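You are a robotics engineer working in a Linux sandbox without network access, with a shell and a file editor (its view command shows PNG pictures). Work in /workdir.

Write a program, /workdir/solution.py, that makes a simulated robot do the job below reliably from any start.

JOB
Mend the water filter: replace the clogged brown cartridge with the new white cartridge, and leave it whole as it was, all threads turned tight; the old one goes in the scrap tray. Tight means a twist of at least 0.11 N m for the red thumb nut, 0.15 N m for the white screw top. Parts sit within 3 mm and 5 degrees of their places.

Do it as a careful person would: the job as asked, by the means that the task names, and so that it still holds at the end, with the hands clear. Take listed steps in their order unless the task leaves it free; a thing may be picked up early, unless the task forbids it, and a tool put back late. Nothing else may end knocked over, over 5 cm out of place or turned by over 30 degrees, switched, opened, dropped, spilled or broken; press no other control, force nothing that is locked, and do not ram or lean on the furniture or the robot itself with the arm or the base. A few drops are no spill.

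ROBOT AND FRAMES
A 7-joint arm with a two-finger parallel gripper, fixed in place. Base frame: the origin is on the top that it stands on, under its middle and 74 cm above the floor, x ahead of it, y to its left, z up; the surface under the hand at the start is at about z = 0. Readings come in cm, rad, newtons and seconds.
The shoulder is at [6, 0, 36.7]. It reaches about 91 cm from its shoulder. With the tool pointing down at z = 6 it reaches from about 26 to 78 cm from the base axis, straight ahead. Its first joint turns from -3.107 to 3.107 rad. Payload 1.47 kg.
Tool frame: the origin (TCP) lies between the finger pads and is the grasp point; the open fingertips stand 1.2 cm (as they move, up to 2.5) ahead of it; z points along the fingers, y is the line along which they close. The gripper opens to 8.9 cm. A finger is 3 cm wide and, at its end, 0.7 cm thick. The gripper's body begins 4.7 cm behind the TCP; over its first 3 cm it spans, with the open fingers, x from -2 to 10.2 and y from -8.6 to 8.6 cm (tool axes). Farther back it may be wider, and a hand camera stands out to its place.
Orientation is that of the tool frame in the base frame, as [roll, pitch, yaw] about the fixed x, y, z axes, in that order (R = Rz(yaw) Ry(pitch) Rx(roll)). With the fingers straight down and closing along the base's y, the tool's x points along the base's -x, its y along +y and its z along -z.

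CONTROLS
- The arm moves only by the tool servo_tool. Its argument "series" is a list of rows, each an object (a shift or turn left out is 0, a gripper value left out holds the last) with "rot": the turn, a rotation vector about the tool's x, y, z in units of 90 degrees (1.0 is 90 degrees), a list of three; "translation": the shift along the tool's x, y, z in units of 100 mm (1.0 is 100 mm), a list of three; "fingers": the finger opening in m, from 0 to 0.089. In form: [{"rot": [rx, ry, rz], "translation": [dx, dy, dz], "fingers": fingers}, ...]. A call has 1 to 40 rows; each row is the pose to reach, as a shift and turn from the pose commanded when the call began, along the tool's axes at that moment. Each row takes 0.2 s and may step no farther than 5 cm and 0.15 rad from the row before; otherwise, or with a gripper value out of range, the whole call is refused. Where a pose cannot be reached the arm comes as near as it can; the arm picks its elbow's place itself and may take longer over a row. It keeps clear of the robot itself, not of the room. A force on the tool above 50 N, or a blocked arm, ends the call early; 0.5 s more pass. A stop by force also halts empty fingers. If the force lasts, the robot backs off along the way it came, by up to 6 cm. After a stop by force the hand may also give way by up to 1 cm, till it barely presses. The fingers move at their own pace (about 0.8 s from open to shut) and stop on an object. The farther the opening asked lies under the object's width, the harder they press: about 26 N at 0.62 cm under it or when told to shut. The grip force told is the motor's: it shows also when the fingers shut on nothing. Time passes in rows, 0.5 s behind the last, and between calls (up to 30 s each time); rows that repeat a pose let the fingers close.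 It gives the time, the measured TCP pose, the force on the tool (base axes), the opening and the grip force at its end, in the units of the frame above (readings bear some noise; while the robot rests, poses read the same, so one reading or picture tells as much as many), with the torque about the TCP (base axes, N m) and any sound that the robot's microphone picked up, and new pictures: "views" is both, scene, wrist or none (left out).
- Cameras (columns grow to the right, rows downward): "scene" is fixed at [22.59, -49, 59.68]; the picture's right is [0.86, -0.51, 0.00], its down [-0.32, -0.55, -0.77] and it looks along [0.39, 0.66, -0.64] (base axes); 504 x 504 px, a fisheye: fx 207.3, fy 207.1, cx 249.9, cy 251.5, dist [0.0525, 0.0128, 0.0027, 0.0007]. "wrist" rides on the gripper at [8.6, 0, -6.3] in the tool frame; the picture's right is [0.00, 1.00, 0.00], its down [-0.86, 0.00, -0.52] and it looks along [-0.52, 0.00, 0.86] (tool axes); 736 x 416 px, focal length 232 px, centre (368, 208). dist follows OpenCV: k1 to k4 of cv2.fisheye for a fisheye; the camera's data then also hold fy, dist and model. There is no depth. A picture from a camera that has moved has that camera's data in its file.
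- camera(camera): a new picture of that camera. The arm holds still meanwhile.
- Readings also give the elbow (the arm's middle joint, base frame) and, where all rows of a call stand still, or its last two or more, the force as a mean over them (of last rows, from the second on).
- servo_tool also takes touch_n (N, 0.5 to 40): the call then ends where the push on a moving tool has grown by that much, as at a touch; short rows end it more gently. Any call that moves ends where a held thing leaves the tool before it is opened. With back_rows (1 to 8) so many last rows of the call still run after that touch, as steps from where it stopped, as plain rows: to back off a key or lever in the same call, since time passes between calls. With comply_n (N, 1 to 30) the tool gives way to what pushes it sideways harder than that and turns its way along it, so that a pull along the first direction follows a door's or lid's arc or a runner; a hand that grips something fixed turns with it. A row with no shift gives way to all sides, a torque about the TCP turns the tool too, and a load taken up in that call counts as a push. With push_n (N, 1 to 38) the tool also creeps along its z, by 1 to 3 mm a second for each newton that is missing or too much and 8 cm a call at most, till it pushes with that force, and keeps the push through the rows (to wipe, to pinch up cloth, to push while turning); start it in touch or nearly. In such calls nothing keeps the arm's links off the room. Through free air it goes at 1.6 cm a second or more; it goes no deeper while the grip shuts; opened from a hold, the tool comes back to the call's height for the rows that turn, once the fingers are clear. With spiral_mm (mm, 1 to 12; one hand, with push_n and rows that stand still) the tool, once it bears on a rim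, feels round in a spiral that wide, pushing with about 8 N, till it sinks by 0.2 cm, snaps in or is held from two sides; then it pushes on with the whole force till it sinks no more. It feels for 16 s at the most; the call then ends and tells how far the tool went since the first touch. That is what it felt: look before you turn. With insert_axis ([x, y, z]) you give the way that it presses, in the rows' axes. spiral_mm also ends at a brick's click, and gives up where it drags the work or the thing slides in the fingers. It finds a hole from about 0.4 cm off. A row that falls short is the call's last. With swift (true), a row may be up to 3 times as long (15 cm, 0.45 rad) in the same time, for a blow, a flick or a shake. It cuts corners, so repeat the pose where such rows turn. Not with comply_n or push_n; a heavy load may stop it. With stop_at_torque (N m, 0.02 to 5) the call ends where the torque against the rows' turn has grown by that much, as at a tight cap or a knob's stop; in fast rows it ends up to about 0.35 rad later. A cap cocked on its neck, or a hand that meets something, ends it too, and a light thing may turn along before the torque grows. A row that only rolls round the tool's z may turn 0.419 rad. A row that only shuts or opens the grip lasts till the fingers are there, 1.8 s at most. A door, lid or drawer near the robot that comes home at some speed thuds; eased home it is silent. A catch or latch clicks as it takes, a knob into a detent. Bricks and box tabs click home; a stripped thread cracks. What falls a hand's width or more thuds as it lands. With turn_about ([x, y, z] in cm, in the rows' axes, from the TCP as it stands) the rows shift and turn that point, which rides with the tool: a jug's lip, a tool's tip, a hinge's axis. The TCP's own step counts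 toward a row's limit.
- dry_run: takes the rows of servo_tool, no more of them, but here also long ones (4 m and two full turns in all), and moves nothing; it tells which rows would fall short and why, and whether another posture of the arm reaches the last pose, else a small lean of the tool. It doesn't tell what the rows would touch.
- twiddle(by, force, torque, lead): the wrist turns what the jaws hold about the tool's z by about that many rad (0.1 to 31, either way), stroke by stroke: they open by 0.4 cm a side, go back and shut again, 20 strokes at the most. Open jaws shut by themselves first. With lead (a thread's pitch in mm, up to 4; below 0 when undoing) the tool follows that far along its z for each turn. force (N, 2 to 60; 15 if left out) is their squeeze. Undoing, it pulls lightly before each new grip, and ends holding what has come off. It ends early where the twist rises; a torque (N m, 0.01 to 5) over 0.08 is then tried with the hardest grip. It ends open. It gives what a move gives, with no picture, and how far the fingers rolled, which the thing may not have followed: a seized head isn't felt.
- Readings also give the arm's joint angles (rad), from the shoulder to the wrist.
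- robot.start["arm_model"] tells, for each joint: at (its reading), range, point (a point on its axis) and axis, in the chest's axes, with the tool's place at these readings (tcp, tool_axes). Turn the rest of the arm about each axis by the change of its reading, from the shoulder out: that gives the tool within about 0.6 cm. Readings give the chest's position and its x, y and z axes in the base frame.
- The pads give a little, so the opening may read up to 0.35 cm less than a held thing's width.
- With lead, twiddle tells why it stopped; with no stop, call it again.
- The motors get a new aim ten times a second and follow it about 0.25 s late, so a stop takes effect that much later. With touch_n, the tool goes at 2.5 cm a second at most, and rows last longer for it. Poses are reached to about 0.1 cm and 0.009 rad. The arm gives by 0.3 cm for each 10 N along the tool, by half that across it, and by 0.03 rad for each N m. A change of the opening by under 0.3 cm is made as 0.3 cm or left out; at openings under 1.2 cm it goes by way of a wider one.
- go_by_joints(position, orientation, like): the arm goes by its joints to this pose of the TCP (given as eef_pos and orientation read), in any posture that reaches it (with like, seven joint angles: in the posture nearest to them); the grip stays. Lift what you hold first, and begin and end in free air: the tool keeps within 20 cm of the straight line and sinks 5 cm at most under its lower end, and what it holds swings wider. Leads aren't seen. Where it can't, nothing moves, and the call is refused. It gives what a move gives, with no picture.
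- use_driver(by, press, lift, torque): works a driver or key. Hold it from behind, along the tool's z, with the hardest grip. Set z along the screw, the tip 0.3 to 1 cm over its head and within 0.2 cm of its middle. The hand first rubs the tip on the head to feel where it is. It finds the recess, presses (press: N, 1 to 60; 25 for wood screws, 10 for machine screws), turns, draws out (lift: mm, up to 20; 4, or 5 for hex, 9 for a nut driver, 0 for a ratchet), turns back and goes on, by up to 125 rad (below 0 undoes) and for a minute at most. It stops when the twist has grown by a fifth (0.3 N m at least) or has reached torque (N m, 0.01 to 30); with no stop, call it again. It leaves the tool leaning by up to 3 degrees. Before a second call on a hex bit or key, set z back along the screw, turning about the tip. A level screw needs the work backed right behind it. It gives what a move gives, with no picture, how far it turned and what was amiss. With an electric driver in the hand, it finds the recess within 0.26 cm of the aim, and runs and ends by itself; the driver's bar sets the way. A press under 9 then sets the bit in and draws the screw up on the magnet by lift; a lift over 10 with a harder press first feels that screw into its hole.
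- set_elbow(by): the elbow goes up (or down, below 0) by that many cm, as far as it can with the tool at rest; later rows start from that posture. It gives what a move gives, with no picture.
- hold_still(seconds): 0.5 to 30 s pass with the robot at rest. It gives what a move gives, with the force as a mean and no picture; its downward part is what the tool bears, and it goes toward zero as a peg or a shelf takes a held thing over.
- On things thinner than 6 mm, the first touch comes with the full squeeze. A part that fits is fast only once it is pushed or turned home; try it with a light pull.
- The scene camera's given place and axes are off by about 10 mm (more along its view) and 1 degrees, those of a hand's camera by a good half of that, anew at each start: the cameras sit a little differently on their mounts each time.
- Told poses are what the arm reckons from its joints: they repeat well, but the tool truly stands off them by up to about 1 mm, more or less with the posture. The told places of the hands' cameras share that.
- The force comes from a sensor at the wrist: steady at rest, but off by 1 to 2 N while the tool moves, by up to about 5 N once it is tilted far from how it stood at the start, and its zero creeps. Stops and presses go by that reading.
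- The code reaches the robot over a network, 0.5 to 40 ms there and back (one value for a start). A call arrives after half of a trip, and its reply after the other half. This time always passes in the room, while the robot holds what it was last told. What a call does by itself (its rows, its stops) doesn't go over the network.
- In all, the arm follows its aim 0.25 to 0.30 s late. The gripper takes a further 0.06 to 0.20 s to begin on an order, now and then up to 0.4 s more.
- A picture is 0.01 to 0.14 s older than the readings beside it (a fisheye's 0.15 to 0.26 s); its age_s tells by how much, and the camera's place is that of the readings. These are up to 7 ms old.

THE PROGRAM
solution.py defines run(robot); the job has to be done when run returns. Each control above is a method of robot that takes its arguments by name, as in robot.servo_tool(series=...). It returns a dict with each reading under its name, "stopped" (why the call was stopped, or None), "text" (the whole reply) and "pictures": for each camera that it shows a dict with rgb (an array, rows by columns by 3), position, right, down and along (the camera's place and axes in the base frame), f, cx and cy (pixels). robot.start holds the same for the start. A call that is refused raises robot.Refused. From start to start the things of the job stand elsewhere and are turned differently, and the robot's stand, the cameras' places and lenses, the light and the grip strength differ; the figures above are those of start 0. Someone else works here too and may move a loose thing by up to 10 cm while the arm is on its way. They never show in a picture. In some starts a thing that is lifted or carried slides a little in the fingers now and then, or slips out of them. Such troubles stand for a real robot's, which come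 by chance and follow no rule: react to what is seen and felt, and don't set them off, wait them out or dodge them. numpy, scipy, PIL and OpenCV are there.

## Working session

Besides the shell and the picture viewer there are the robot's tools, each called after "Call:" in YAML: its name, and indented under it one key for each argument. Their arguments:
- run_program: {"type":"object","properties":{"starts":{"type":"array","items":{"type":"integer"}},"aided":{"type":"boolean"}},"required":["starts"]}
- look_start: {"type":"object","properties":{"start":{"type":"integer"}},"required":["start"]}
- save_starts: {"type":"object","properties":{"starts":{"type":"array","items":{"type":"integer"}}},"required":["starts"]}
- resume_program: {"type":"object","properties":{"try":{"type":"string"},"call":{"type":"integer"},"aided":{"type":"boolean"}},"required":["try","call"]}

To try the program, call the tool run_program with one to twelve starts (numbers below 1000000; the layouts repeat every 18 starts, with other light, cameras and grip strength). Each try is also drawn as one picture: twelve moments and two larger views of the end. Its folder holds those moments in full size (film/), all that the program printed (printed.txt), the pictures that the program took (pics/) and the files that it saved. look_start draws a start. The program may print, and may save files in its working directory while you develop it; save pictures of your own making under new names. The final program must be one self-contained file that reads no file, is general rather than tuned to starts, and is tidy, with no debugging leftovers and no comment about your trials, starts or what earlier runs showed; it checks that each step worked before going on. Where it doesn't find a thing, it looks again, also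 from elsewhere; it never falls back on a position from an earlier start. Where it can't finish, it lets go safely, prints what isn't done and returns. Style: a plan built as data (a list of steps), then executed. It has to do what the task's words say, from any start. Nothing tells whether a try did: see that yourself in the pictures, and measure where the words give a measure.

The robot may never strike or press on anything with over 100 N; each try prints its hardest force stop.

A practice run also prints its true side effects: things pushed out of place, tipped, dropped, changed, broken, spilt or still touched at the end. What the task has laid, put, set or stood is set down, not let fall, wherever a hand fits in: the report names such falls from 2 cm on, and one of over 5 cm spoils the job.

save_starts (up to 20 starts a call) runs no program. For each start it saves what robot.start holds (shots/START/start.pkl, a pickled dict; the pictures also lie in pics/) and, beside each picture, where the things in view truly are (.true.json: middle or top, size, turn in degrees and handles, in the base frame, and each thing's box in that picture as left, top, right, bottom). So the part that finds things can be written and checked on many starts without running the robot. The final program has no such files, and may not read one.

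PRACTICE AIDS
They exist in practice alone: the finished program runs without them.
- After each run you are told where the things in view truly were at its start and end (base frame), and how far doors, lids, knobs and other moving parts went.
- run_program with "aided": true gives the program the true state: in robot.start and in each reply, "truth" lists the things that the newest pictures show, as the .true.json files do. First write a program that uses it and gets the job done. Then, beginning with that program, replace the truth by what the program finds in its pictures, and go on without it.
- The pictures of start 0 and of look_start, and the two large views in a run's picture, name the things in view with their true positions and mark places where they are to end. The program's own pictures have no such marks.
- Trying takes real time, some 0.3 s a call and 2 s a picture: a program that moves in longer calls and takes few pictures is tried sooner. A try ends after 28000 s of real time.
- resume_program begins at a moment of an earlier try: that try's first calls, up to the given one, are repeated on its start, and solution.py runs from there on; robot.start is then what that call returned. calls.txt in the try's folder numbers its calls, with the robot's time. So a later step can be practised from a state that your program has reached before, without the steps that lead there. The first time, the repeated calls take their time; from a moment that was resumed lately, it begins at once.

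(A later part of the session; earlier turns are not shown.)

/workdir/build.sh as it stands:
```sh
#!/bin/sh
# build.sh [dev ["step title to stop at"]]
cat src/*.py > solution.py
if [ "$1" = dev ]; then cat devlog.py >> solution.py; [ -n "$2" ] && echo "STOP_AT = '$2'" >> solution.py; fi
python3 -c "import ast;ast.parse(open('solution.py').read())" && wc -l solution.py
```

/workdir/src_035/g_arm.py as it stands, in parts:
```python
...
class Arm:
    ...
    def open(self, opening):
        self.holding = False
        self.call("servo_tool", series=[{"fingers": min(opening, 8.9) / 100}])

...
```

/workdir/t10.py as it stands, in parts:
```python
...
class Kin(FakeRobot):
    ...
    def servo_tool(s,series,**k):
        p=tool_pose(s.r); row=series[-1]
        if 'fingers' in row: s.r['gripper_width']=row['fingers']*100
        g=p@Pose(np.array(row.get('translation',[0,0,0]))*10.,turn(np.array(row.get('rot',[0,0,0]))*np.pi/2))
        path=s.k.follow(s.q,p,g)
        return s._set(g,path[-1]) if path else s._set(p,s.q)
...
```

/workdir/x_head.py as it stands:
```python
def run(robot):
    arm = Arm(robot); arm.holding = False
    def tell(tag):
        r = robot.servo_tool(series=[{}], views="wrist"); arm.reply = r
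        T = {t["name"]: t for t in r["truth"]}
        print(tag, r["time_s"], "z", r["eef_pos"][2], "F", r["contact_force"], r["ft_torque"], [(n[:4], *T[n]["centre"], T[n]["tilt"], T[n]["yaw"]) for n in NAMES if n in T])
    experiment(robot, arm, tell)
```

Call:
run_program:
  starts: [100,101,102,103,104,105,106,107,108,109,110,111]

```text
start 100: the program ran to its end; ended at 1232 s after 433 calls; force stops 0; side effects: none; picture: runs/036_start100/film.png
truly, at the start (base frame, cm): water filter base middle [30.4, -45.7, 8.3], turned -75.0 degrees; new white cartridge middle [22.8, -26.4, 2.8], turned 99.0 degrees; blue spacer middle [30.4, -45.7, 6.7], turned -75.0 degrees; carbon block middle [30.4, -45.7, 8.8], turned -75.0 degrees; pressure plate middle [30.4, -45.7, 10.8], turned -75.0 degrees; filter cover middle [30.4, -45.7, 8.9], turned -75.0 degrees; red thumb nut middle [30.4, -45.7, 12.3], turned -75.0 degrees; white screw top middle [30.4, -45.7, 16.4], turned -75.0 degrees; clogged brown cartridge middle [30.4, -45.7, 4.2], turned -75.0 degrees; filter scrap top [21.6, -67.8, 0.4], turned -108.0 degrees; scrap tray middle [21.6, -67.8, 1.5], turned -108.0 degrees
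truly, at the end (base frame, cm): water filter base middle [30.4, -45.7, 8.3], turned -75.0 degrees; new white cartridge middle [30.4, -45.7, 4.2], turned 101.0 degrees; carbon block middle [30.3, -45.7, 8.8], turned 87.0 degrees; pressure plate middle [30.5, -45.7, 10.8], turned 17.0 degrees; filter cover middle [30.3, -45.8, 8.9], turned -75.0 degrees; red thumb nut middle [30.4, -45.7, 12.3], turned -99.0 degrees; white screw top middle [30.4, -45.7, 16.4], turned -36.0 degrees; clogged brown cartridge middle [21.9, -68.1, 2.4], turned -74.0 degrees; filter scrap top [21.6, -67.8, 0.4], turned -108.0 degrees; water filter leaflet middle [54.7, -36.1, 13.3], turned -92.0 degrees; cartridge board middle [20.7, -24.9, 0.4], turned -93.0 degrees; scrap tray middle [21.6, -67.8, 1.5], turned -108.0 degrees
The filter is mended.

start 101: the program ran to its end; ended at 1319 s after 522 calls; force stops 0; side effects: none; picture: runs/036_start101/film.png
truly, at the start (base frame, cm): water filter base middle [21.1, 40.7, 8.3], turned 49.0 degrees; new white cartridge middle [30.1, 11.0, 2.8], turned 79.0 degrees; carbon block middle [21.1, 40.7, 8.8], turned 49.0 degrees; pressure plate middle [21.1, 40.7, 10.8], turned 49.0 degrees; filter cover middle [21.1, 40.7, 8.9], turned 49.0 degrees; red thumb nut middle [21.1, 40.7, 12.3], turned 49.0 degrees; white screw top middle [21.1, 40.7, 16.4], turned 49.0 degrees; clogged brown cartridge middle [21.1, 40.7, 4.2], turned 49.0 degrees; filter scrap top [25.2, 62.5, 0.4], turned 105.0 degrees; water filter leaflet middle [-3.9, 43.8, 13.3], turned 96.0 degrees; scrap tray middle [25.2, 62.5, 1.5], turned 105.0 degrees
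truly, at the end (base frame, cm): water filter base middle [21.1, 40.7, 8.3], turned 49.0 degrees; new white cartridge middle [21.1, 40.7, 4.2], turned 42.0 degrees; blue spacer middle [21.2, 40.7, 6.7], turned 86.0 degrees; carbon block middle [21.0, 40.8, 8.8], turned -149.0 degrees; pressure plate middle [21.1, 40.8, 10.8], turned 12.0 degrees; filter cover middle [21.1, 40.8, 8.9], turned 67.0 degrees; red thumb nut middle [21.1, 40.7, 12.3], turned -39.0 degrees; white screw top middle [38.0, 43.0, 0.9], turned -176.0 degrees; clogged brown cartridge middle [25.1, 63.0, 2.4], turned 31.0 degrees; filter scrap top [25.2, 62.5, 0.4], turned 105.0 degrees; scrap tray middle [25.2, 62.5, 1.5], turned 105.0 degrees; cartridge board middle [29.4, 14.8, 0.4], turned 90.0 degrees
screw the top tight: the white screw top does not go down the rod
screw the top tight: the white screw top does not go down the rod
screw the top tight: the white screw top does not go down the rod
screw the top tight: the white screw top does not go down the rod
screw the top tight: the white screw top does not go down the rod
screw the top tight: the white screw top does not go down the rod
Not done: screw the top tight; lift the hand clear.

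start 102: the program ran to its end; ended at 1208 s after 385 calls; force stops 0; side effects: none; picture: runs/036_start102/film.png
truly, at the start (base frame, cm): water filter base middle [15.6, 36.6, 8.3], turned 64.0 degrees; new white cartridge middle [28.5, 11.0, 2.8], turned 134.0 degrees; blue spacer middle [15.6, 36.6, 6.7], turned 64.0 degrees; carbon block middle [15.6, 36.6, 8.8], turned 64.0 degrees; pressure plate middle [15.6, 36.6, 10.8], turned 64.0 degrees; filter cover middle [15.6, 36.6, 8.9], turned 64.0 degrees; red thumb nut middle [15.6, 36.6, 12.3], turned 64.0 degrees; white screw top middle [15.6, 36.6, 16.4], turned 64.0 degrees; clogged brown cartridge middle [15.6, 36.6, 4.2], turned 64.0 degrees; filter scrap top [30.5, 59.5, 0.4], turned 91.0 degrees; water filter leaflet middle [-7.3, 57.3, 13.3], turned 101.0 degrees
truly, at the end (base frame, cm): water filter base middle [15.6, 36.4, 8.3], turned 61.0 degrees; new white cartridge middle [15.6, 36.4, 4.2], turned 89.0 degrees; carbon block middle [15.6, 36.4, 8.8], turned 44.0 degrees; pressure plate middle [15.5, 36.4, 10.8], turned 79.0 degrees; filter cover middle [15.7, 36.5, 8.9], turned 80.0 degrees; white screw top middle [15.6, 36.4, 16.4], turned 175.0 degrees; clogged brown cartridge middle [30.1, 60.0, 2.4], turned -7.0 degrees; filter scrap top [30.5, 59.5, 0.4], turned 91.0 degrees; water filter leaflet middle [-7.3, 57.3, 13.3], turned 101.0 degrees; cartridge board middle [27.8, 15.5, 0.4], turned 86.0 degrees; scrap tray middle [30.5, 59.5, 1.5], turned 91.0 degrees
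The filter is mended.

start 103: the program ran to its end; ended at 968 s after 417 calls; force stops 0; side effects: none; picture: runs/036_start103/film.png
truly, at the start (base frame, cm): water filter base middle [30.0, -47.7, 8.3], turned 70.0 degrees; new white cartridge middle [30.7, -71.0, 2.8], turned -103.0 degrees; blue spacer middle [30.0, -47.7, 6.7], turned 70.0 degrees; carbon block middle [30.0, -47.7, 8.8], turned 70.0 degrees; pressure plate middle [30.0, -47.7, 10.8], turned 70.0 degrees; filter cover middle [30.0, -47.7, 8.9], turned 70.0 degrees; red thumb nut middle [30.0, -47.7, 12.3], turned 70.0 degrees; white screw top middle [30.0, -47.7, 16.4], turned 70.0 degrees; clogged brown cartridge middle [30.0, -47.7, 4.2], turned 70.0 degrees; filter scrap top [29.9, -19.2, 0.4], turned 111.0 degrees; water filter leaflet middle [0.5, -55.8, 13.3], turned 92.0 degrees
truly, at the end (base frame, cm): water filter base middle [30.0, -47.7, 8.3], turned 70.0 degrees; new white cartridge middle [30.1, -47.9, 4.2], turned -162.0 degrees; blue spacer middle [30.0, -47.9, 6.7], turned -123.0 degrees; carbon block middle [30.1, -47.8, 8.8], turned 93.0 degrees; pressure plate middle [30.0, -47.8, 10.8], turned 16.0 degrees; filter cover middle [48.0, -32.6, 6.7], turned 75.0 degrees; red thumb nut middle [48.0, -43.0, 1.0], turned 74.0 degrees; white screw top middle [42.1, -35.0, 0.9], turned 35.0 degrees; clogged brown cartridge middle [30.0, -19.0, 2.4], turned -127.0 degrees; filter scrap top [29.9, -19.2, 0.4], turned 111.0 degrees; cartridge board middle [32.9, -67.3, 0.4], turned 109.0 degrees; scrap tray middle [29.9, -19.2, 1.5], turned 111.0 degrees
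unscrew the top: the white screw top sticks on the rod
screw the thumb nut tight: the red thumb nut was not gripped
screw the thumb nut tight: the red thumb nut was not gripped
screw the thumb nut tight: the red thumb nut was not gripped
screw the thumb nut tight: the red thumb nut was not gripped
screw the thumb nut tight: the red thumb nut was not gripped
screw the thumb nut tight: the red thumb nut was not gripped
Not done: screw the thumb nut tight; fit the cover; screw the top tight; lift the hand clear.

start 104: the program ran to its end; ended at 1193 s after 376 calls; force stops 0; side effects: none; picture: runs/036_start104/film.png
truly, at the start (base frame, cm): water filter base middle [26.5, 34.4, 8.3], turned 81.0 degrees; new white cartridge middle [32.8, 18.4, 2.8], turned 158.0 degrees; carbon block middle [26.5, 34.4, 8.8], turned 81.0 degrees; pressure plate middle [26.5, 34.4, 10.8], turned 81.0 degrees; filter cover middle [26.5, 34.4, 8.9], turned 81.0 degrees; white screw top middle [26.5, 34.4, 16.4], turned 81.0 degrees; clogged brown cartridge middle [26.5, 34.4, 4.2], turned 81.0 degrees; filter scrap top [25.6, 58.0, 0.4], turned 78.0 degrees; cartridge board middle [28.5, 15.7, 0.4], turned 90.0 degrees; scrap tray middle [25.6, 58.0, 1.5], turned 78.0 degrees
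truly, at the end (base frame, cm): water filter base middle [26.5, 34.3, 8.3], turned 81.0 degrees; new white cartridge middle [26.6, 34.4, 4.2], turned 99.0 degrees; carbon block middle [26.5, 34.4, 8.8], turned -100.0 degrees; pressure plate middle [26.5, 34.4, 10.8], turned 64.0 degrees; filter cover middle [26.6, 34.4, 8.9], turned 99.0 degrees; red thumb nut middle [26.5, 34.3, 12.3], turned 42.0 degrees; white screw top middle [26.5, 34.3, 16.4], turned 108.0 degrees; clogged brown cartridge middle [26.1, 58.0, 2.4], turned 10.0 degrees; filter scrap top [25.6, 58.0, 0.4], turned 78.0 degrees; cartridge board middle [28.6, 15.7, 0.4], turned 90.0 degrees; scrap tray middle [25.6, 58.0, 1.5], turned 78.0 degrees; water filter leaflet middle [-7.7, 49.5, 13.3], turned 103.0 degrees
The filter is mended.

start 105: the program ran to its end; ended at 1254 s after 403 calls; force stops 0; side effects: none; picture: runs/036_start105/film.png
truly, at the start (base frame, cm): water filter base middle [30.5, -44.4, 8.3], turned -136.0 degrees; new white cartridge middle [23.1, -25.1, 2.8], turned -133.0 degrees; blue spacer middle [30.5, -44.4, 6.7], turned -136.0 degrees; carbon block middle [30.5, -44.4, 8.8], turned -136.0 degrees; pressure plate middle [30.5, -44.4, 10.8], turned -136.0 degrees; filter cover middle [30.5, -44.4, 8.9], turned -136.0 degrees; red thumb nut middle [30.5, -44.4, 12.3], turned -136.0 degrees; white screw top middle [30.5, -44.4, 16.4], turned -136.0 degrees; clogged brown cartridge middle [30.5, -44.4, 4.2], turned -136.0 degrees; filter scrap top [22.0, -66.6, 0.4], turned -78.0 degrees; water filter leaflet middle [54.4, -41.7, 13.3], turned -88.0 degrees; cartridge board middle [20.2, -24.5, 0.4], turned -103.0 degrees
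truly, at the end (base frame, cm): water filter base middle [30.5, -44.2, 8.3], turned -135.0 degrees; new white cartridge middle [30.5, -44.1, 4.2], turned -149.0 degrees; pressure plate middle [30.6, -44.2, 10.8], turned -81.0 degrees; filter cover middle [30.5, -44.2, 8.9], turned -98.0 degrees; red thumb nut middle [30.5, -44.2, 12.3], turned -131.0 degrees; white screw top middle [30.5, -44.2, 16.4], turned 157.0 degrees; clogged brown cartridge middle [21.0, -67.0, 2.4], turned -28.0 degrees; filter scrap top [22.0, -66.6, 0.4], turned -78.0 degrees; water filter leaflet middle [54.4, -41.7, 13.3], turned -88.0 degrees; cartridge board middle [20.2, -24.5, 0.4], turned -103.0 degrees; scrap tray middle [22.0, -66.6, 1.5], turned -78.0 degrees
The filter is mended.

start 106: the program ran to its end; ended at 1219 s after 379 calls; force stops 0; side effects: none; picture: runs/036_start106/film.png
truly, at the start (base frame, cm): water filter base middle [35.0, -38.4, 8.3], turned -81.0 degrees; new white cartridge middle [20.5, -18.2, 2.8], turned 87.0 degrees; blue spacer middle [35.0, -38.4, 6.7], turned -81.0 degrees; carbon block middle [35.0, -38.4, 8.8], turned -81.0 degrees; pressure plate middle [35.0, -38.4, 10.8], turned -81.0 degrees; filter cover middle [35.0, -38.4, 8.9], turned -81.0 degrees; red thumb nut middle [35.0, -38.4, 12.3], turned -81.0 degrees; white screw top middle [35.0, -38.4, 16.4], turned -81.0 degrees; clogged brown cartridge middle [35.0, -38.4, 4.2], turned -81.0 degrees; filter scrap top [20.0, -59.6, 0.4], turned -121.0 degrees; cartridge board middle [20.0, -15.6, 0.4], turned -82.0 degrees; water filter leaflet middle [55.6, -34.9, 13.3], turned -89.0 degrees
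truly, at the end (base frame, cm): water filter base middle [35.0, -38.4, 8.3], turned -81.0 degrees; new white cartridge middle [35.1, -38.4, 4.2], turned 94.0 degrees; carbon block middle [35.0, -38.5, 8.8], turned -134.0 degrees; pressure plate middle [35.0, -38.5, 10.8], turned -82.0 degrees; filter cover middle [35.0, -38.4, 8.9], turned -99.0 degrees; red thumb nut middle [35.0, -38.4, 12.3], turned 156.0 degrees; white screw top middle [35.0, -38.4, 16.4], turned -128.0 degrees; clogged brown cartridge middle [20.0, -60.1, 2.4], turned -100.0 degrees; filter scrap top [20.0, -59.6, 0.4], turned -121.0 degrees; water filter leaflet middle [55.6, -34.9, 13.3], turned -89.0 degrees; scrap tray middle [20.0, -59.6, 1.5], turned -121.0 degrees; cartridge board middle [20.0, -15.6, 0.4], turned -82.0 degrees
The filter is mended.

start 107: the program ran to its end; ended at 1183 s after 392 calls; force stops 0; side effects: none; picture: runs/036_start107/film.png
truly, at the start (base frame, cm): water filter base middle [35.7, -35.0, 8.3], turned 41.0 degrees; new white cartridge middle [33.2, -55.4, 2.8], turned 132.0 degrees; carbon block middle [35.7, -35.0, 8.8], turned 41.0 degrees; pressure plate middle [35.7, -35.0, 10.8], turned 41.0 degrees; filter cover middle [35.7, -35.0, 8.9], turned 41.0 degrees; red thumb nut middle [35.7, -35.0, 12.3], turned 41.0 degrees; white screw top middle [35.7, -35.0, 16.4], turned 41.0 degrees; clogged brown cartridge middle [35.7, -35.0, 4.2], turned 41.0 degrees; filter scrap top [33.4, -14.9, 0.4], turned 93.0 degrees; water filter leaflet middle [6.2, -37.2, 13.3], turned 92.0 degrees; scrap tray middle [33.4, -14.9, 1.5], turned 93.0 degrees
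truly, at the end (base frame, cm): water filter base middle [35.7, -35.0, 8.3], turned 41.0 degrees; new white cartridge middle [35.7, -35.1, 4.2], turned 140.0 degrees; carbon block middle [35.8, -35.0, 8.8], turned 95.0 degrees; pressure plate middle [35.7, -35.1, 10.8], turned 59.0 degrees; filter cover middle [35.8, -35.0, 8.9], turned 41.0 degrees; red thumb nut middle [35.7, -35.0, 12.3], turned 41.0 degrees; white screw top middle [35.7, -35.0, 16.4], turned 25.0 degrees; clogged brown cartridge middle [33.1, -15.0, 2.4], turned 134.0 degrees; filter scrap top [33.4, -14.9, 0.4], turned 93.0 degrees; water filter leaflet middle [6.2, -37.2, 13.3], turned 92.0 degrees; scrap tray middle [33.4, -14.9, 1.5], turned 93.0 degrees; cartridge board middle [35.3, -60.0, 0.4], turned 87.0 degrees
The filter is mended.

start 108: the program ran to its end; ended at 1272 s after 419 calls; force stops 0; side effects: none; picture: runs/036_start108/film.png
truly, at the start (base frame, cm): water filter base middle [25.7, -40.6, 8.3], turned -84.0 degrees; new white cartridge middle [22.5, -14.0, 2.8], turned -95.0 degrees; blue spacer middle [25.7, -40.6, 6.7], turned -84.0 degrees; carbon block middle [25.7, -40.6, 8.8], turned -84.0 degrees; pressure plate middle [25.7, -40.6, 10.8], turned -84.0 degrees; filter cover middle [25.7, -40.6, 8.9], turned -84.0 degrees; red thumb nut middle [25.7, -40.6, 12.3], turned -84.0 degrees; white screw top middle [25.7, -40.6, 16.4], turned -84.0 degrees; clogged brown cartridge middle [25.7, -40.6, 4.2], turned -84.0 degrees; filter scrap top [25.0, -65.1, 0.4], turned -119.0 degrees
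truly, at the end (base frame, cm): water filter base middle [25.7, -40.6, 8.3], turned -84.0 degrees; new white cartridge middle [25.6, -40.5, 4.2], turned -8.0 degrees; carbon block middle [25.7, -40.6, 8.8], turned -11.0 degrees; pressure plate middle [25.7, -40.6, 10.8], turned -67.0 degrees; filter cover middle [25.7, -40.5, 8.9], turned -120.0 degrees; red thumb nut middle [25.7, -40.6, 12.3], turned -127.0 degrees; white screw top middle [25.7, -40.6, 16.4], turned 103.0 degrees; clogged brown cartridge middle [25.1, -65.1, 2.4], turned -84.0 degrees; filter scrap top [25.0, -65.1, 0.4], turned -119.0 degrees; water filter leaflet middle [49.3, -31.3, 13.3], turned -101.0 degrees; scrap tray middle [25.0, -65.1, 1.5], turned -119.0 degrees; cartridge board middle [23.4, -14.8, 0.4], turned -90.0 degrees
The filter is mended.

start 109: the program ran to its end; ended at 1244 s after 403 calls; force stops 0; side effects: none; picture: runs/036_start109/film.png
truly, at the start (base frame, cm): water filter base middle [18.2, 31.3, 8.3], turned 64.0 degrees; new white cartridge middle [25.6, 11.3, 2.8], turned 3.0 degrees; blue spacer middle [18.2, 31.3, 6.7], turned 64.0 degrees; carbon block middle [18.2, 31.3, 8.8], turned 64.0 degrees; pressure plate middle [18.2, 31.3, 10.8], turned 64.0 degrees; filter cover middle [18.2, 31.3, 8.9], turned 64.0 degrees; red thumb nut middle [18.2, 31.3, 12.3], turned 64.0 degrees; white screw top middle [18.2, 31.3, 16.4], turned 64.0 degrees; clogged brown cartridge middle [18.2, 31.3, 4.2], turned 64.0 degrees; filter scrap top [27.1, 52.3, 0.4], turned 84.0 degrees; water filter leaflet middle [-5.3, 50.3, 13.3], turned 95.0 degrees
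truly, at the end (base frame, cm): water filter base middle [18.2, 31.3, 8.3], turned 64.0 degrees; new white cartridge middle [18.3, 31.4, 4.2], turned -19.0 degrees; carbon block middle [18.3, 31.4, 8.8], turned -9.0 degrees; pressure plate middle [18.3, 31.3, 10.8], turned 99.0 degrees; filter cover middle [18.3, 31.2, 8.9], turned 65.0 degrees; red thumb nut middle [18.2, 31.3, 12.3], turned 146.0 degrees; white screw top middle [18.2, 31.3, 16.4], turned 116.0 degrees; clogged brown cartridge middle [27.0, 51.9, 2.4], turned 47.0 degrees; filter scrap top [27.1, 52.4, 0.4], turned 84.0 degrees; water filter leaflet middle [-5.3, 50.3, 13.3], turned 95.0 degrees; cartridge board middle [29.2, 12.8, 0.4], turned 87.0 degrees; scrap tray middle [27.1, 52.4, 1.5], turned 84.0 degrees
The filter is mended.

start 110: the program ran to its end; ended at 1403 s after 529 calls; force stops 0; side effects: none; picture: runs/036_start110/film.png
truly, at the start (base frame, cm): water filter base middle [34.0, -40.7, 8.3], turned -94.0 degrees; new white cartridge middle [24.0, -11.0, 2.6], turned 30.0 degrees; blue spacer middle [34.0, -40.7, 6.7], turned -94.0 degrees; carbon block middle [34.0, -40.7, 8.8], turned -94.0 degrees; pressure plate middle [34.0, -40.7, 10.8], turned -94.0 degrees; filter cover middle [34.0, -40.7, 8.9], turned -94.0 degrees; red thumb nut middle [34.0, -40.7, 12.3], turned -94.0 degrees; white screw top middle [34.0, -40.7, 16.4], turned -94.0 degrees; clogged brown cartridge middle [34.0, -40.7, 4.2], turned -94.0 degrees; filter scrap top [21.4, -65.1, 0.4], turned -101.0 degrees; cartridge board middle [21.9, -16.3, 0.4], turned -91.0 degrees; water filter leaflet middle [55.1, -29.0, 13.3], turned -93.0 degrees; yellow t-shirt middle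 [26.1, 16.7, 3.6], its own corners (two of the hem, then the upper outer ends) [[19.1, 17.3, 0.1], [25.4, 16.2, 0.1], [31.8, 10.6, 1.2], [20.1, 22.3, 0.4]], the middle of its top edge [34.6, 16.4, 0.2], 17% lying open
truly, at the end (base frame, cm): water filter base middle [33.9, -40.7, 8.3], turned -94.0 degrees; new white cartridge middle [33.8, -40.6, 4.2], turned 69.0 degrees; carbon block middle [33.9, -40.8, 8.8], turned -95.0 degrees; pressure plate middle [33.9, -40.7, 10.8], turned -113.0 degrees; filter cover middle [34.0, -40.7, 8.9], turned -131.0 degrees; red thumb nut middle [33.9, -40.7, 12.3], turned 177.0 degrees; white screw top middle [33.9, -40.7, 16.4], turned -134.0 degrees; clogged brown cartridge middle [21.9, -65.1, 2.4], turned -94.0 degrees; filter scrap top [21.4, -65.1, 0.4], turned -101.0 degrees; water filter leaflet middle [55.1, -29.0, 13.3], turned -93.0 degrees; scrap tray middle [21.4, -65.1, 1.5], turned -101.0 degrees; cartridge board middle [21.9, -16.3, 0.4], turned -91.0 degrees
take off the pressure plate: the part slipped out of the fingers
fit the spacer: the blue spacer finds no way down the rod
The filter is mended.

start 111: the program ran to its end; ended at 1224 s after 384 calls; force stops 0; side effects: none; picture: runs/036_start111/film.png
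truly, at the start (base frame, cm): water filter base middle [30.9, -38.9, 8.3], turned -83.0 degrees; new white cartridge middle [25.2, -11.4, 2.5], turned 170.0 degrees; carbon block middle [30.9, -38.9, 8.8], turned -83.0 degrees; pressure plate middle [30.9, -38.9, 10.8], turned -83.0 degrees; filter cover middle [30.9, -38.9, 8.9], turned -83.0 degrees; red thumb nut middle [30.9, -38.9, 12.3], turned -83.0 degrees; white screw top middle [30.9, -38.9, 16.4], turned -83.0 degrees; clogged brown cartridge middle [30.9, -38.9, 4.2], turned -83.0 degrees; filter scrap top [23.6, -64.3, 0.4], turned -62.0 degrees; cartridge board middle [21.2, -17.1, 0.4], turned -96.0 degrees
truly, at the end (base frame, cm): water filter base middle [30.9, -38.9, 8.3], turned -83.0 degrees; new white cartridge middle [30.8, -38.9, 4.2], turned -165.0 degrees; carbon block middle [30.9, -38.8, 8.8], turned -172.0 degrees; pressure plate middle [30.9, -38.8, 10.8], turned -177.0 degrees; filter cover middle [30.9, -38.9, 8.9], turned -101.0 degrees; red thumb nut middle [30.9, -38.9, 12.3], turned 5.0 degrees; white screw top middle [30.9, -38.9, 16.4], turned 141.0 degrees; clogged brown cartridge middle [23.9, -64.0, 2.4], turned -120.0 degrees; filter scrap top [23.6, -64.3, 0.4], turned -62.0 degrees; water filter leaflet middle [53.4, -26.2, 13.3], turned -95.0 degrees; cartridge board middle [21.2, -17.1, 0.4], turned -96.0 degrees; scrap tray middle [23.6, -64.3, 1.5], turned -62.0 degrees
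The filter is mended.
```

```bash
cd /workdir
./build.sh dev
```

```text
1609 solution.py
```

Call:
run_program:
  starts: [101,103,110]
  aided: true

```text
start 101: the program ran to its end; ended at 1333 s after 488 calls; force stops 0; side effects: none; picture: runs/037_start101/film.png
truly, at the start (base frame, cm): water filter base middle [21.1, 40.7, 8.3], turned 49.0 degrees; new white cartridge middle [30.1, 11.0, 2.8], turned 79.0 degrees; carbon block middle [21.1, 40.7, 8.8], turned 49.0 degrees; pressure plate middle [21.1, 40.7, 10.8], turned 49.0 degrees; filter cover middle [21.1, 40.7, 8.9], turned 49.0 degrees; red thumb nut middle [21.1, 40.7, 12.3], turned 49.0 degrees; white screw top middle [21.1, 40.7, 16.4], turned 49.0 degrees; clogged brown cartridge middle [21.1, 40.7, 4.2], turned 49.0 degrees; filter scrap top [25.2, 62.5, 0.4], turned 105.0 degrees; water filter leaflet middle [-3.9, 43.8, 13.3], turned 96.0 degrees; scrap tray middle [25.2, 62.5, 1.5], turned 105.0 degrees
truly, at the end (base frame, cm): water filter base middle [21.1, 40.7, 8.3], turned 49.0 degrees; new white cartridge middle [21.1, 40.6, 4.2], turned 18.0 degrees; carbon block middle [21.2, 40.8, 8.8], turned -166.0 degrees; pressure plate middle [21.1, 40.8, 10.8], turned 39.0 degrees; filter cover middle [21.1, 40.8, 8.9], turned 155.0 degrees; red thumb nut middle [21.1, 40.7, 12.3], turned -38.0 degrees; white screw top middle [21.1, 40.7, 16.4], turned -36.0 degrees; clogged brown cartridge middle [25.0, 63.0, 2.4], turned 30.0 degrees; filter scrap top [25.2, 62.5, 0.4], turned 105.0 degrees; water filter leaflet middle [-3.9, 43.8, 13.3], turned 96.0 degrees; scrap tray middle [25.2, 62.5, 1.5], turned 105.0 degrees; cartridge board middle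 [29.4, 14.8, 0.4], turned 90.0 degrees
fit the cover: the part slipped out of the fingers
The filter is mended.

start 103: the program ran to its end; ended at 1313 s after 456 calls; force stops 0; side effects: none; picture: runs/037_start103/film.png
truly, at the start (base frame, cm): water filter base middle [30.0, -47.7, 8.3], turned 70.0 degrees; new white cartridge middle [30.7, -71.0, 2.8], turned -103.0 degrees; blue spacer middle [30.0, -47.7, 6.7], turned 70.0 degrees; carbon block middle [30.0, -47.7, 8.8], turned 70.0 degrees; pressure plate middle [30.0, -47.7, 10.8], turned 70.0 degrees; filter cover middle [30.0, -47.7, 8.9], turned 70.0 degrees; red thumb nut middle [30.0, -47.7, 12.3], turned 70.0 degrees; white screw top middle [30.0, -47.7, 16.4], turned 70.0 degrees; clogged brown cartridge middle [30.0, -47.7, 4.2], turned 70.0 degrees; filter scrap top [29.9, -19.2, 0.4], turned 111.0 degrees; water filter leaflet middle [0.5, -55.8, 13.3], turned 92.0 degrees
truly, at the end (base frame, cm): water filter base middle [30.1, -47.7, 8.3], turned 70.0 degrees; new white cartridge middle [30.0, -47.9, 4.2], turned -105.0 degrees; carbon block middle [30.1, -47.7, 8.8], turned 93.0 degrees; pressure plate middle [30.1, -47.6, 10.8], turned -45.0 degrees; filter cover middle [30.1, -47.8, 8.9], turned 88.0 degrees; white screw top middle [30.1, -47.7, 16.4], turned -83.0 degrees; clogged brown cartridge middle [29.9, -19.0, 2.4], turned -1.0 degrees; filter scrap top [29.9, -19.2, 0.4], turned 111.0 degrees; cartridge board middle [32.9, -67.3, 0.4], turned 109.0 degrees; water filter leaflet middle [0.5, -55.8, 13.3], turned 92.0 degrees; scrap tray middle [29.9, -19.2, 1.5], turned 111.0 degrees
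The filter is mended.

start 110: the program ran to its end; ended at 1331 s after 486 calls; force stops 0; side effects: none; picture: runs/037_start110/film.png
truly, at the start (base frame, cm): water filter base middle [34.0, -40.7, 8.3], turned -94.0 degrees; new white cartridge middle [24.0, -11.0, 2.6], turned 30.0 degrees; blue spacer middle [34.0, -40.7, 6.7], turned -94.0 degrees; carbon block middle [34.0, -40.7, 8.8], turned -94.0 degrees; pressure plate middle [34.0, -40.7, 10.8], turned -94.0 degrees; filter cover middle [34.0, -40.7, 8.9], turned -94.0 degrees; red thumb nut middle [34.0, -40.7, 12.3], turned -94.0 degrees; white screw top middle [34.0, -40.7, 16.4], turned -94.0 degrees; clogged brown cartridge middle [34.0, -40.7, 4.2], turned -94.0 degrees; filter scrap top [21.4, -65.1, 0.4], turned -101.0 degrees; cartridge board middle [21.9, -16.3, 0.4], turned -91.0 degrees; water filter leaflet middle [55.1, -29.0, 13.3], turned -93.0 degrees; yellow t-shirt middle [26.1, 16.7, 3.6], its own corners (two of the hem, then the upper outer ends) [[19.1, 17.3, 0.1], [25.4, 16.2, 0.1], [31.8, 10.6, 1.2], [20.1, 22.3, 0.4]], the middle of its top edge [34.6, 16.4, 0.2], 17% lying open
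truly, at the end (base frame, cm): water filter base middle [34.0, -40.7, 8.3], turned -94.0 degrees; new white cartridge middle [33.9, -40.6, 4.2], turned 87.0 degrees; pressure plate middle [34.0, -40.7, 10.8], turned -39.0 degrees; filter cover middle [34.0, -40.8, 8.9], turned -112.0 degrees; red thumb nut middle [34.0, -40.7, 12.3], turned 125.0 degrees; white screw top middle [34.0, -40.7, 16.4], turned 137.0 degrees; clogged brown cartridge middle [21.9, -65.0, 2.4], turned -112.0 degrees; filter scrap top [21.4, -65.1, 0.4], turned -101.0 degrees; water filter leaflet middle [55.1, -29.0, 13.3], turned -93.0 degrees; scrap tray middle [21.4, -65.1, 1.5], turned -101.0 degrees; cartridge board middle [21.9, -16.3, 0.4], turned -91.0 degrees
fit the carbon block: the part slipped out of the fingers
The filter is mended.
```

```bash
cd /workdir; ls runs/036_start101 runs/036_start103; ls runs/036_start103/pics | tail -32 | grep png | tr '\n' ' '; echo; tail -75 runs/036_start103/calls.txt | awk '{printf "%s:%s:%s ", $1,$2,substr($4,1,5)}'; echo; echo; ls runs/036_start101/pics | grep png| tail -14  | tr '\n' ' '; tail -150 runs/036_start101/calls.txt | awk '{printf "%s:%s:%s ", $1,$2,substr($4,1,5)}'; cat runs/036_start103/pics/$(ls runs/036_start103/pics | grep json | tail -1) | head -c 700
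```

```text
runs/036_start101:
calls.txt
film
film.png
pics
printed.txt
solution.py

runs/036_start103:
calls.txt
film
film.png
pics
printed.txt
solution.py
301_wrist.png 303_wrist.png 313_wrist.png 317_wrist.png 330_wrist.png 332_wrist.png 374_wrist.png 379_wrist.png 388_wrist.png 396_wrist.png 401_wrist.png 411_wrist.png 420_wrist.png 429_wrist.png 438_wrist.png 447_wrist.png 
343:880.4:servo 344:881.1:servo 345:882.4:go_by 346:885.8:servo 347:887.1:servo 348:887.9:servo 349:889.6:servo 350:891.2:servo 351:892.8:go_by 352:893.6:servo 353:894.3:servo 354:895.4:servo 355:896.5:servo 356:898.9:servo 357:901.6:servo 358:903.8:servo 359:904.9:servo 360:906.1:servo 361:906.8:servo 362:908.3:servo 363:909.3:servo 364:911.2:go_by 365:913.4:servo 366:914.1:servo 367:915.0:go_by 368:916.8:servo 369:917.5:servo 370:918.4:servo 371:919.2:servo 372:920.5:servo 373:921.3:servo 374:922.4:go_by 375:923.2:servo 376:924.1:go_by 377:926.0:servo 378:926.7:servo 379:927.6:servo 380:928.4:servo 381:929.8:servo 382:930.5:servo 383:931.6:go_by 384:932.4:servo 385:933.3:go_by 386:935.2:servo 387:936.0:servo 388:936.9:servo 389:937.7:servo 390:939.0:servo 391:939.8:servo 392:940.9:go_by 393:941.7:servo 394:942.6:go_by 395:944.4:servo 396:945.2:servo 397:945.9:servo 398:946.7:servo 399:948.1:servo 400:948.8:servo 401:949.9:go_by 402:950.7:servo 403:951.6:go_by 404:953.6:servo 405:954.4:servo 406:955.3:servo 407:956.1:servo 408:957.5:servo 409:958.2:servo 410:959.3:go_by 411:960.1:servo 412:961.0:go_by 413:963.0:servo 414:963.8:servo 415:964.7:servo 416:966.1:servo 417:968.5:servo 

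452_wrist.png 455_wrist.png 458_wrist.png 461_wrist.png 466_wrist.png 468_wrist.png 471_wrist.png 482_wrist.png 494_wrist.png 507_wrist.png 519_wrist.png 531_wrist.png 544_wrist.png 557_wrist.png 372:857.4:servo 373:859.4:servo 374:861.1:servo 375:863.2:servo 376:864.3:servo 377:865.1:servo 378:866.0:servo 379:907.2:twidd 380:908.0:servo 381:908.8:servo 382:958.4:twidd 383:959.1:servo 384:960.0:servo 385:1009.5:twidd 386:1010.2:servo 387:1011.1:servo 388:1031.8:twidd 389:1032.5:servo 390:1033.4:servo 391:1045.0:twidd 392:1046.2:servo 393:1046.9:servo 394:1048.4:servo 395:1051.2:go_by 396:1052.7:servo 397:1054.0:go_by 398:1057.4:servo 399:1059.1:servo 400:1059.9:servo 401:1061.4:servo 402:1063.4:servo 403:1064.7:go_by 404:1065.5:servo 405:1066.2:servo 406:1067.4:servo 407:1073.2:servo 408:1075.6:servo 409:1077.0:servo 410:1079.0:servo 411:1080.2:servo 412:1082.0:servo 413:1082.8:servo 414:1084.0:servo 415:1085.9:go_by 416:1086.7:servo 417:1088.4:go_by 418:1089.9:go_by 419:1090.7:servo 420:1092.8:go_by 421:1094.7:go_by 422:1095.5:servo 423:1097.4:go_by 424:1099.2:go_by 425:1101.0:go_by 426:1102.8:go_by 427:1103.5:servo 428:1105.0:go_by 429:1105.8:servo 430:1107.7:go_by 431:1109.6:go_by 432:1110.4:servo 433:1112.4:go_by 434:1115.8:servo 435:1117.1:servo 436:1118.1:servo 437:1119.6:servo 438:1121.4:servo 439:1122.9:go_by 440:1124.4:go_by 441:1125.2:servo 442:1126.0:servo 443:1127.0:servo 444:1128.1:servo 445:1130.1:servo 446:1130.9:servo 447:1132.5:servo 448:1133.2:servo 449:1134.0:servo 450:1151.2:servo 451:1151.9:servo 452:1152.7:servo 453:1154.9:go_by 454:1155.6:servo 455:1156.7:servo 456:1157.8:servo 457:1159.8:servo 458:1160.6:servo 459:1162.2:servo 460:1163.0:servo 461:1163.7:servo 462:1180.9:servo 463:1181.7:servo 464:1182.5:servo 465:1183.3:go_by 466:1184.1:servo 467:1185.1:servo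 468:1186.3:servo 469:1188.2:servo 470:1189.0:servo 471:1190.6:servo 472:1191.3:servo 473:1192.1:servo 474:1209.3:servo 475:1210.1:servo 476:1210.8:servo 477:1211.7:go_by 478:1212.5:servo 479:1213.5:servo 480:1214.7:servo 481:1216.7:servo 482:1217.4:servo 483:1219.0:servo 484:1219.8:servo 485:1220.5:servo 486:1237.7:servo 487:1238.5:servo 488:1239.3:servo 489:1240.2:go_by 490:1241.0:servo 491:1241.9:servo 492:1243.1:servo 493:1245.2:servo 494:1245.9:servo 495:1247.5:servo 496:1248.3:servo 497:1249.1:servo 498:1266.2:servo 499:1267.0:servo 500:1267.8:servo 501:1268.7:go_by 502:1269.5:servo 503:1270.5:servo 504:1271.7:servo 505:1273.6:servo 506:1274.4:servo 507:1276.0:servo 508:1276.7:servo 509:1277.5:servo 510:1294.7:servo 511:1295.5:servo 512:1297.0:servo 513:1298.9:go_by 514:1301.1:servo 515:1301.8:servo 516:1307.5:go_by 517:1312.6:servo 518:1313.8:servo 519:1315.1:servo 520:1316.2:servo 521:1318.6:servo {"position": [55.74, -43.08, 16.14], "right": [0.0005, -1.0, 0.0026], "down": [-0.8554, 0.001, 0.518], "along": [-0.518, -0.0025, -0.8554], "f": 232.1, "cx": 368.0, "cy": 208.0, "age_s": 0.047}
```

```bash
cd /workdir; cat > pw.py <<'E'
import sys
from PIL import Image, ImageDraw
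# pw.py cols scale crop|- RUN:n,n  (n = number in the file name)
cols, scale = int(sys.argv[1]), float(sys.argv[2]); crop = None if sys.argv[3] == '-' else tuple(map(int, sys.argv[3].split(',')))
ims = []
for a in sys.argv[4:]:
    run, ns = a.split(':')
    for n in ns.split(','):
        i = Image.open(f'runs/{run}/pics/{int(n):03d}_wrist.png').convert('RGB')
        if crop: i = i.crop(crop)
        i = i.resize((int(i.width * scale), int(i.height * scale)), Image.LANCZOS); ImageDraw.Draw(i).text((3, 3), f'{run}:{n}', fill=(255, 255, 0)); ims.append(i)
w, h = ims[0].size; o = Image.new('RGB', (w * cols, h * ((len(ims) + cols - 1) // cols)))
for k, i in enumerate(ims): o.paste(i, (k % cols * w, k // cols * h))
o.save('v/a.png')
E
python3 pw.py 3 1.0 150,60,600,416 036_start103:374,379,388,396,401,447; cp v/a.png v/b.png;  ls runs/036_start101/pics | grep png| tail -22  | tr '\n' ' '; python3 pw.py 3 1.0 150,60,600,416 036_start101:452,455,458,461,466,471,482,494,557
```

```text
412_wrist.png 416_wrist.png 420_wrist.png 424_wrist.png 427_wrist.png 431_wrist.png 434_wrist.png 444_wrist.png 452_wrist.png 455_wrist.png 458_wrist.png 461_wrist.png 466_wrist.png 468_wrist.png 471_wrist.png 482_wrist.png 494_wrist.png 507_wrist.png 519_wrist.png 531_wrist.png 544_wrist.png 557_wrist.png 
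```

View /workdir/v/b.png

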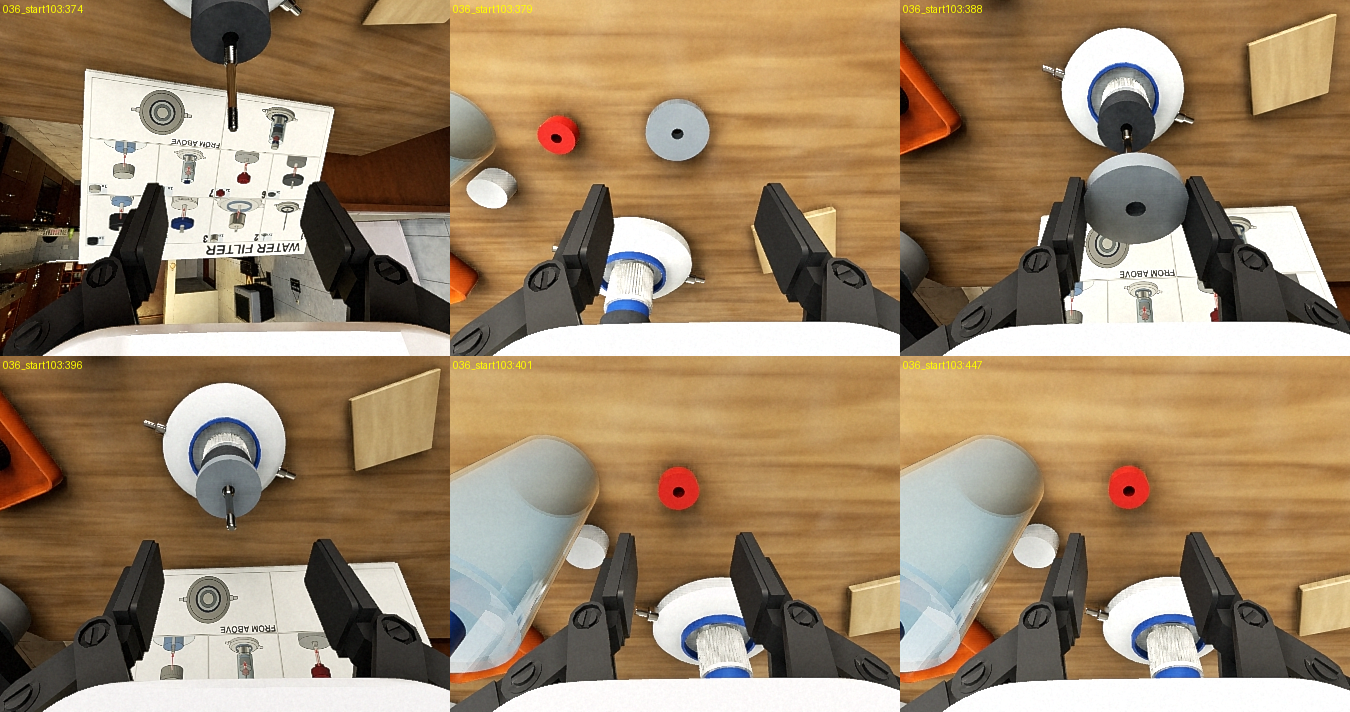

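View /workdir/v/a.png

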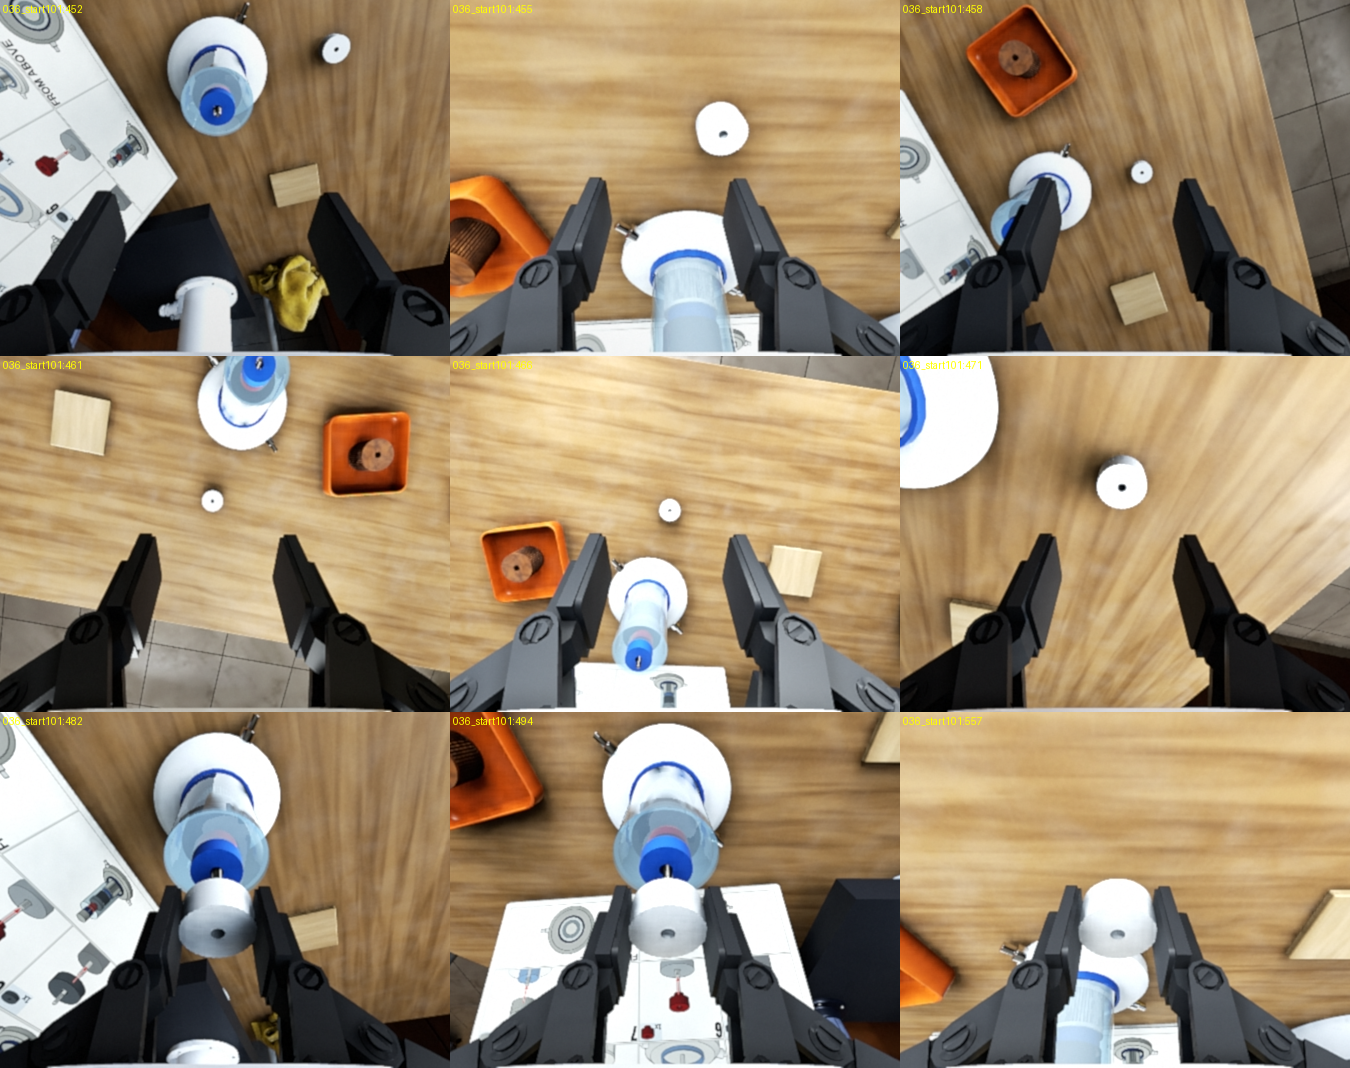

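```bash
cd /workdir; ls runs/036_start101/pics | grep png| sed 's/_wrist.png//' | tr '\n' ' '; echo; sed -n 30,100p runs/036_start101/calls.txt | awk '{printf "%s:%s:%s ", $1,$2,substr($4,1,5)}'; cat > x9.py <<'E'
def experiment(robot, arm, tell):
    r = robot.start
    print(r["eef_pos"], r["orientation"], r["gripper_width"], r["contact_force"], r["ft_torque"], r["stopped"], r["joint angles"])
    tell("now")
    robot.servo_tool(series=[{}], views="both")
NAMES = ("filter cover", "red thumb nut", "white screw top")
E
cat src/*.py x_head.py x9.py > solution.py
```

```text
000_scene.png 000 003 006 008 011 013 022 026 029 036 039 042 044 048 051 056 061 067 075 085 094 104 109 113 118 124 134 139 146 153 161 168 175 182 187 197 203 207 216 222 226 235 243 245 252 257 265 293 297 307 328 333 346 354 359 369 377 381 390 412 416 420 424 427 431 434 444 452 455 458 461 466 468 471 482 494 507 519 531 544 557 
30:47.0:go_by 31:47.7:servo 32:48.8:go_by 33:49.5:servo 34:51.1:go_by 35:51.9:servo 36:54.1:go_by 37:56.2:go_by 38:57.0:servo 39:61.0:go_by 40:61.8:servo 41:64.2:go_by 42:65.9:go_by 43:67.6:go_by 44:68.3:servo 45:71.8:servo 46:73.3:servo 47:75.9:go_by 48:77.5:servo 49:78.3:servo 50:80.1:servo 51:142.8:twidd 52:143.6:servo 53:144.4:servo 54:204.3:twidd 55:205.8:servo 56:209.1:go_by 57:210.7:servo 58:212.2:go_by 59:212.9:servo 60:213.9:servo 61:216.7:servo 62:218.8:servo 63:220.2:servo 64:221.4:servo 65:222.8:servo 66:223.8:servo 67:225.4:go_by 68:226.2:servo 69:227.0:servo 70:234.2:servo 71:235.9:servo 72:243.1:servo 73:246.1:go_by 74:247.5:servo 75:248.3:servo 76:249.4:servo 77:252.2:servo 78:254.2:servo 79:255.4:servo 80:256.6:servo 81:257.9:servo 82:258.9:servo 83:260.6:go_by 84:261.3:servo 85:262.2:servo 86:265.6:servo 87:317.7:twidd 88:318.4:servo 89:319.3:servo 90:381.4:twidd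 91:382.2:servo 92:383.0:servo 93:441.5:twidd 94:442.4:servo 95:443.2:servo 96:445.9:servo 97:448.2:servo 98:449.9:go_by 99:451.6:go_by 100:453.2:servo 
```

Call:
resume_program:
  try: "036_start103"
  call: 368
  aided: true

```text
start 103: the program ran to its end; ended at 918 s after 2 calls; force stops 0; side effects: filter cover is still touched; picture: runs/038_start103/film.png
truly, at the start (base frame, cm): water filter base middle [30.0, -47.7, 8.3], turned 70.0 degrees; new white cartridge middle [30.7, -71.0, 2.8], turned -103.0 degrees; blue spacer middle [30.0, -47.7, 6.7], turned 70.0 degrees; carbon block middle [30.0, -47.7, 8.8], turned 70.0 degrees; pressure plate middle [30.0, -47.7, 10.8], turned 70.0 degrees; filter cover middle [30.0, -47.7, 8.9], turned 70.0 degrees; red thumb nut middle [30.0, -47.7, 12.3], turned 70.0 degrees; white screw top middle [30.0, -47.7, 16.4], turned 70.0 degrees; clogged brown cartridge middle [30.0, -47.7, 4.2], turned 70.0 degrees; filter scrap top [29.9, -19.2, 0.4], turned 111.0 degrees; water filter leaflet middle [0.5, -55.8, 13.3], turned 92.0 degrees
truly, at the end (base frame, cm): water filter base middle [30.0, -47.7, 8.3], turned 70.0 degrees; new white cartridge middle [30.1, -47.9, 4.2], turned -162.0 degrees; carbon block middle [30.1, -47.8, 8.8], turned 93.0 degrees; pressure plate middle [30.0, -47.8, 10.8], turned 16.0 degrees; filter cover middle [48.1, -33.1, 6.7], turned 75.0 degrees; red thumb nut middle [48.0, -43.0, 1.0], turned 74.0 degrees; white screw top middle [42.1, -35.0, 0.9], turned 35.0 degrees; clogged brown cartridge middle [30.0, -19.0, 2.4], turned -127.0 degrees; filter scrap top [29.9, -19.2, 0.4], turned 111.0 degrees; cartridge board middle [32.9, -67.3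, 0.4], turned 109.0 degrees; scrap tray middle [29.9, -19.2, 1.5], turned 111.0 degrees
[48.06, -43.16, 7.86] [-3.141, 0.002, 0.0] 5.17 [-0.2, -0.4, 0.1] [0.06, -0.04, 0.0] stopped in row 5: the force on the tool changed by as much as was asked; the commanded pose now lies on the row's line, as far along as the tool got [-0.77, 0.792, -0.033, 1.642, 0.035, 0.709, -0.82]
now 917.5 z 7.89 F [0.0, -1.3, 0.5] [0.16, -0.01, -0.01] [('filt', 48.1, -33.1, 6.7, 0, 75.0), ('red ', 48.0, -43.0, 1.0, 0, 74.0), ('whit', 42.1, -35.0, 0.9, 0, 35.0)]
```

```bash
cd /workdir; ./build.sh dev; python3 pw.py 4 0.75 150,60,600,416 036_start101:75,85,94,104,109,113,118,124,134,139,146,153,207,307,377,424
```

```text
1609 solution.py
```

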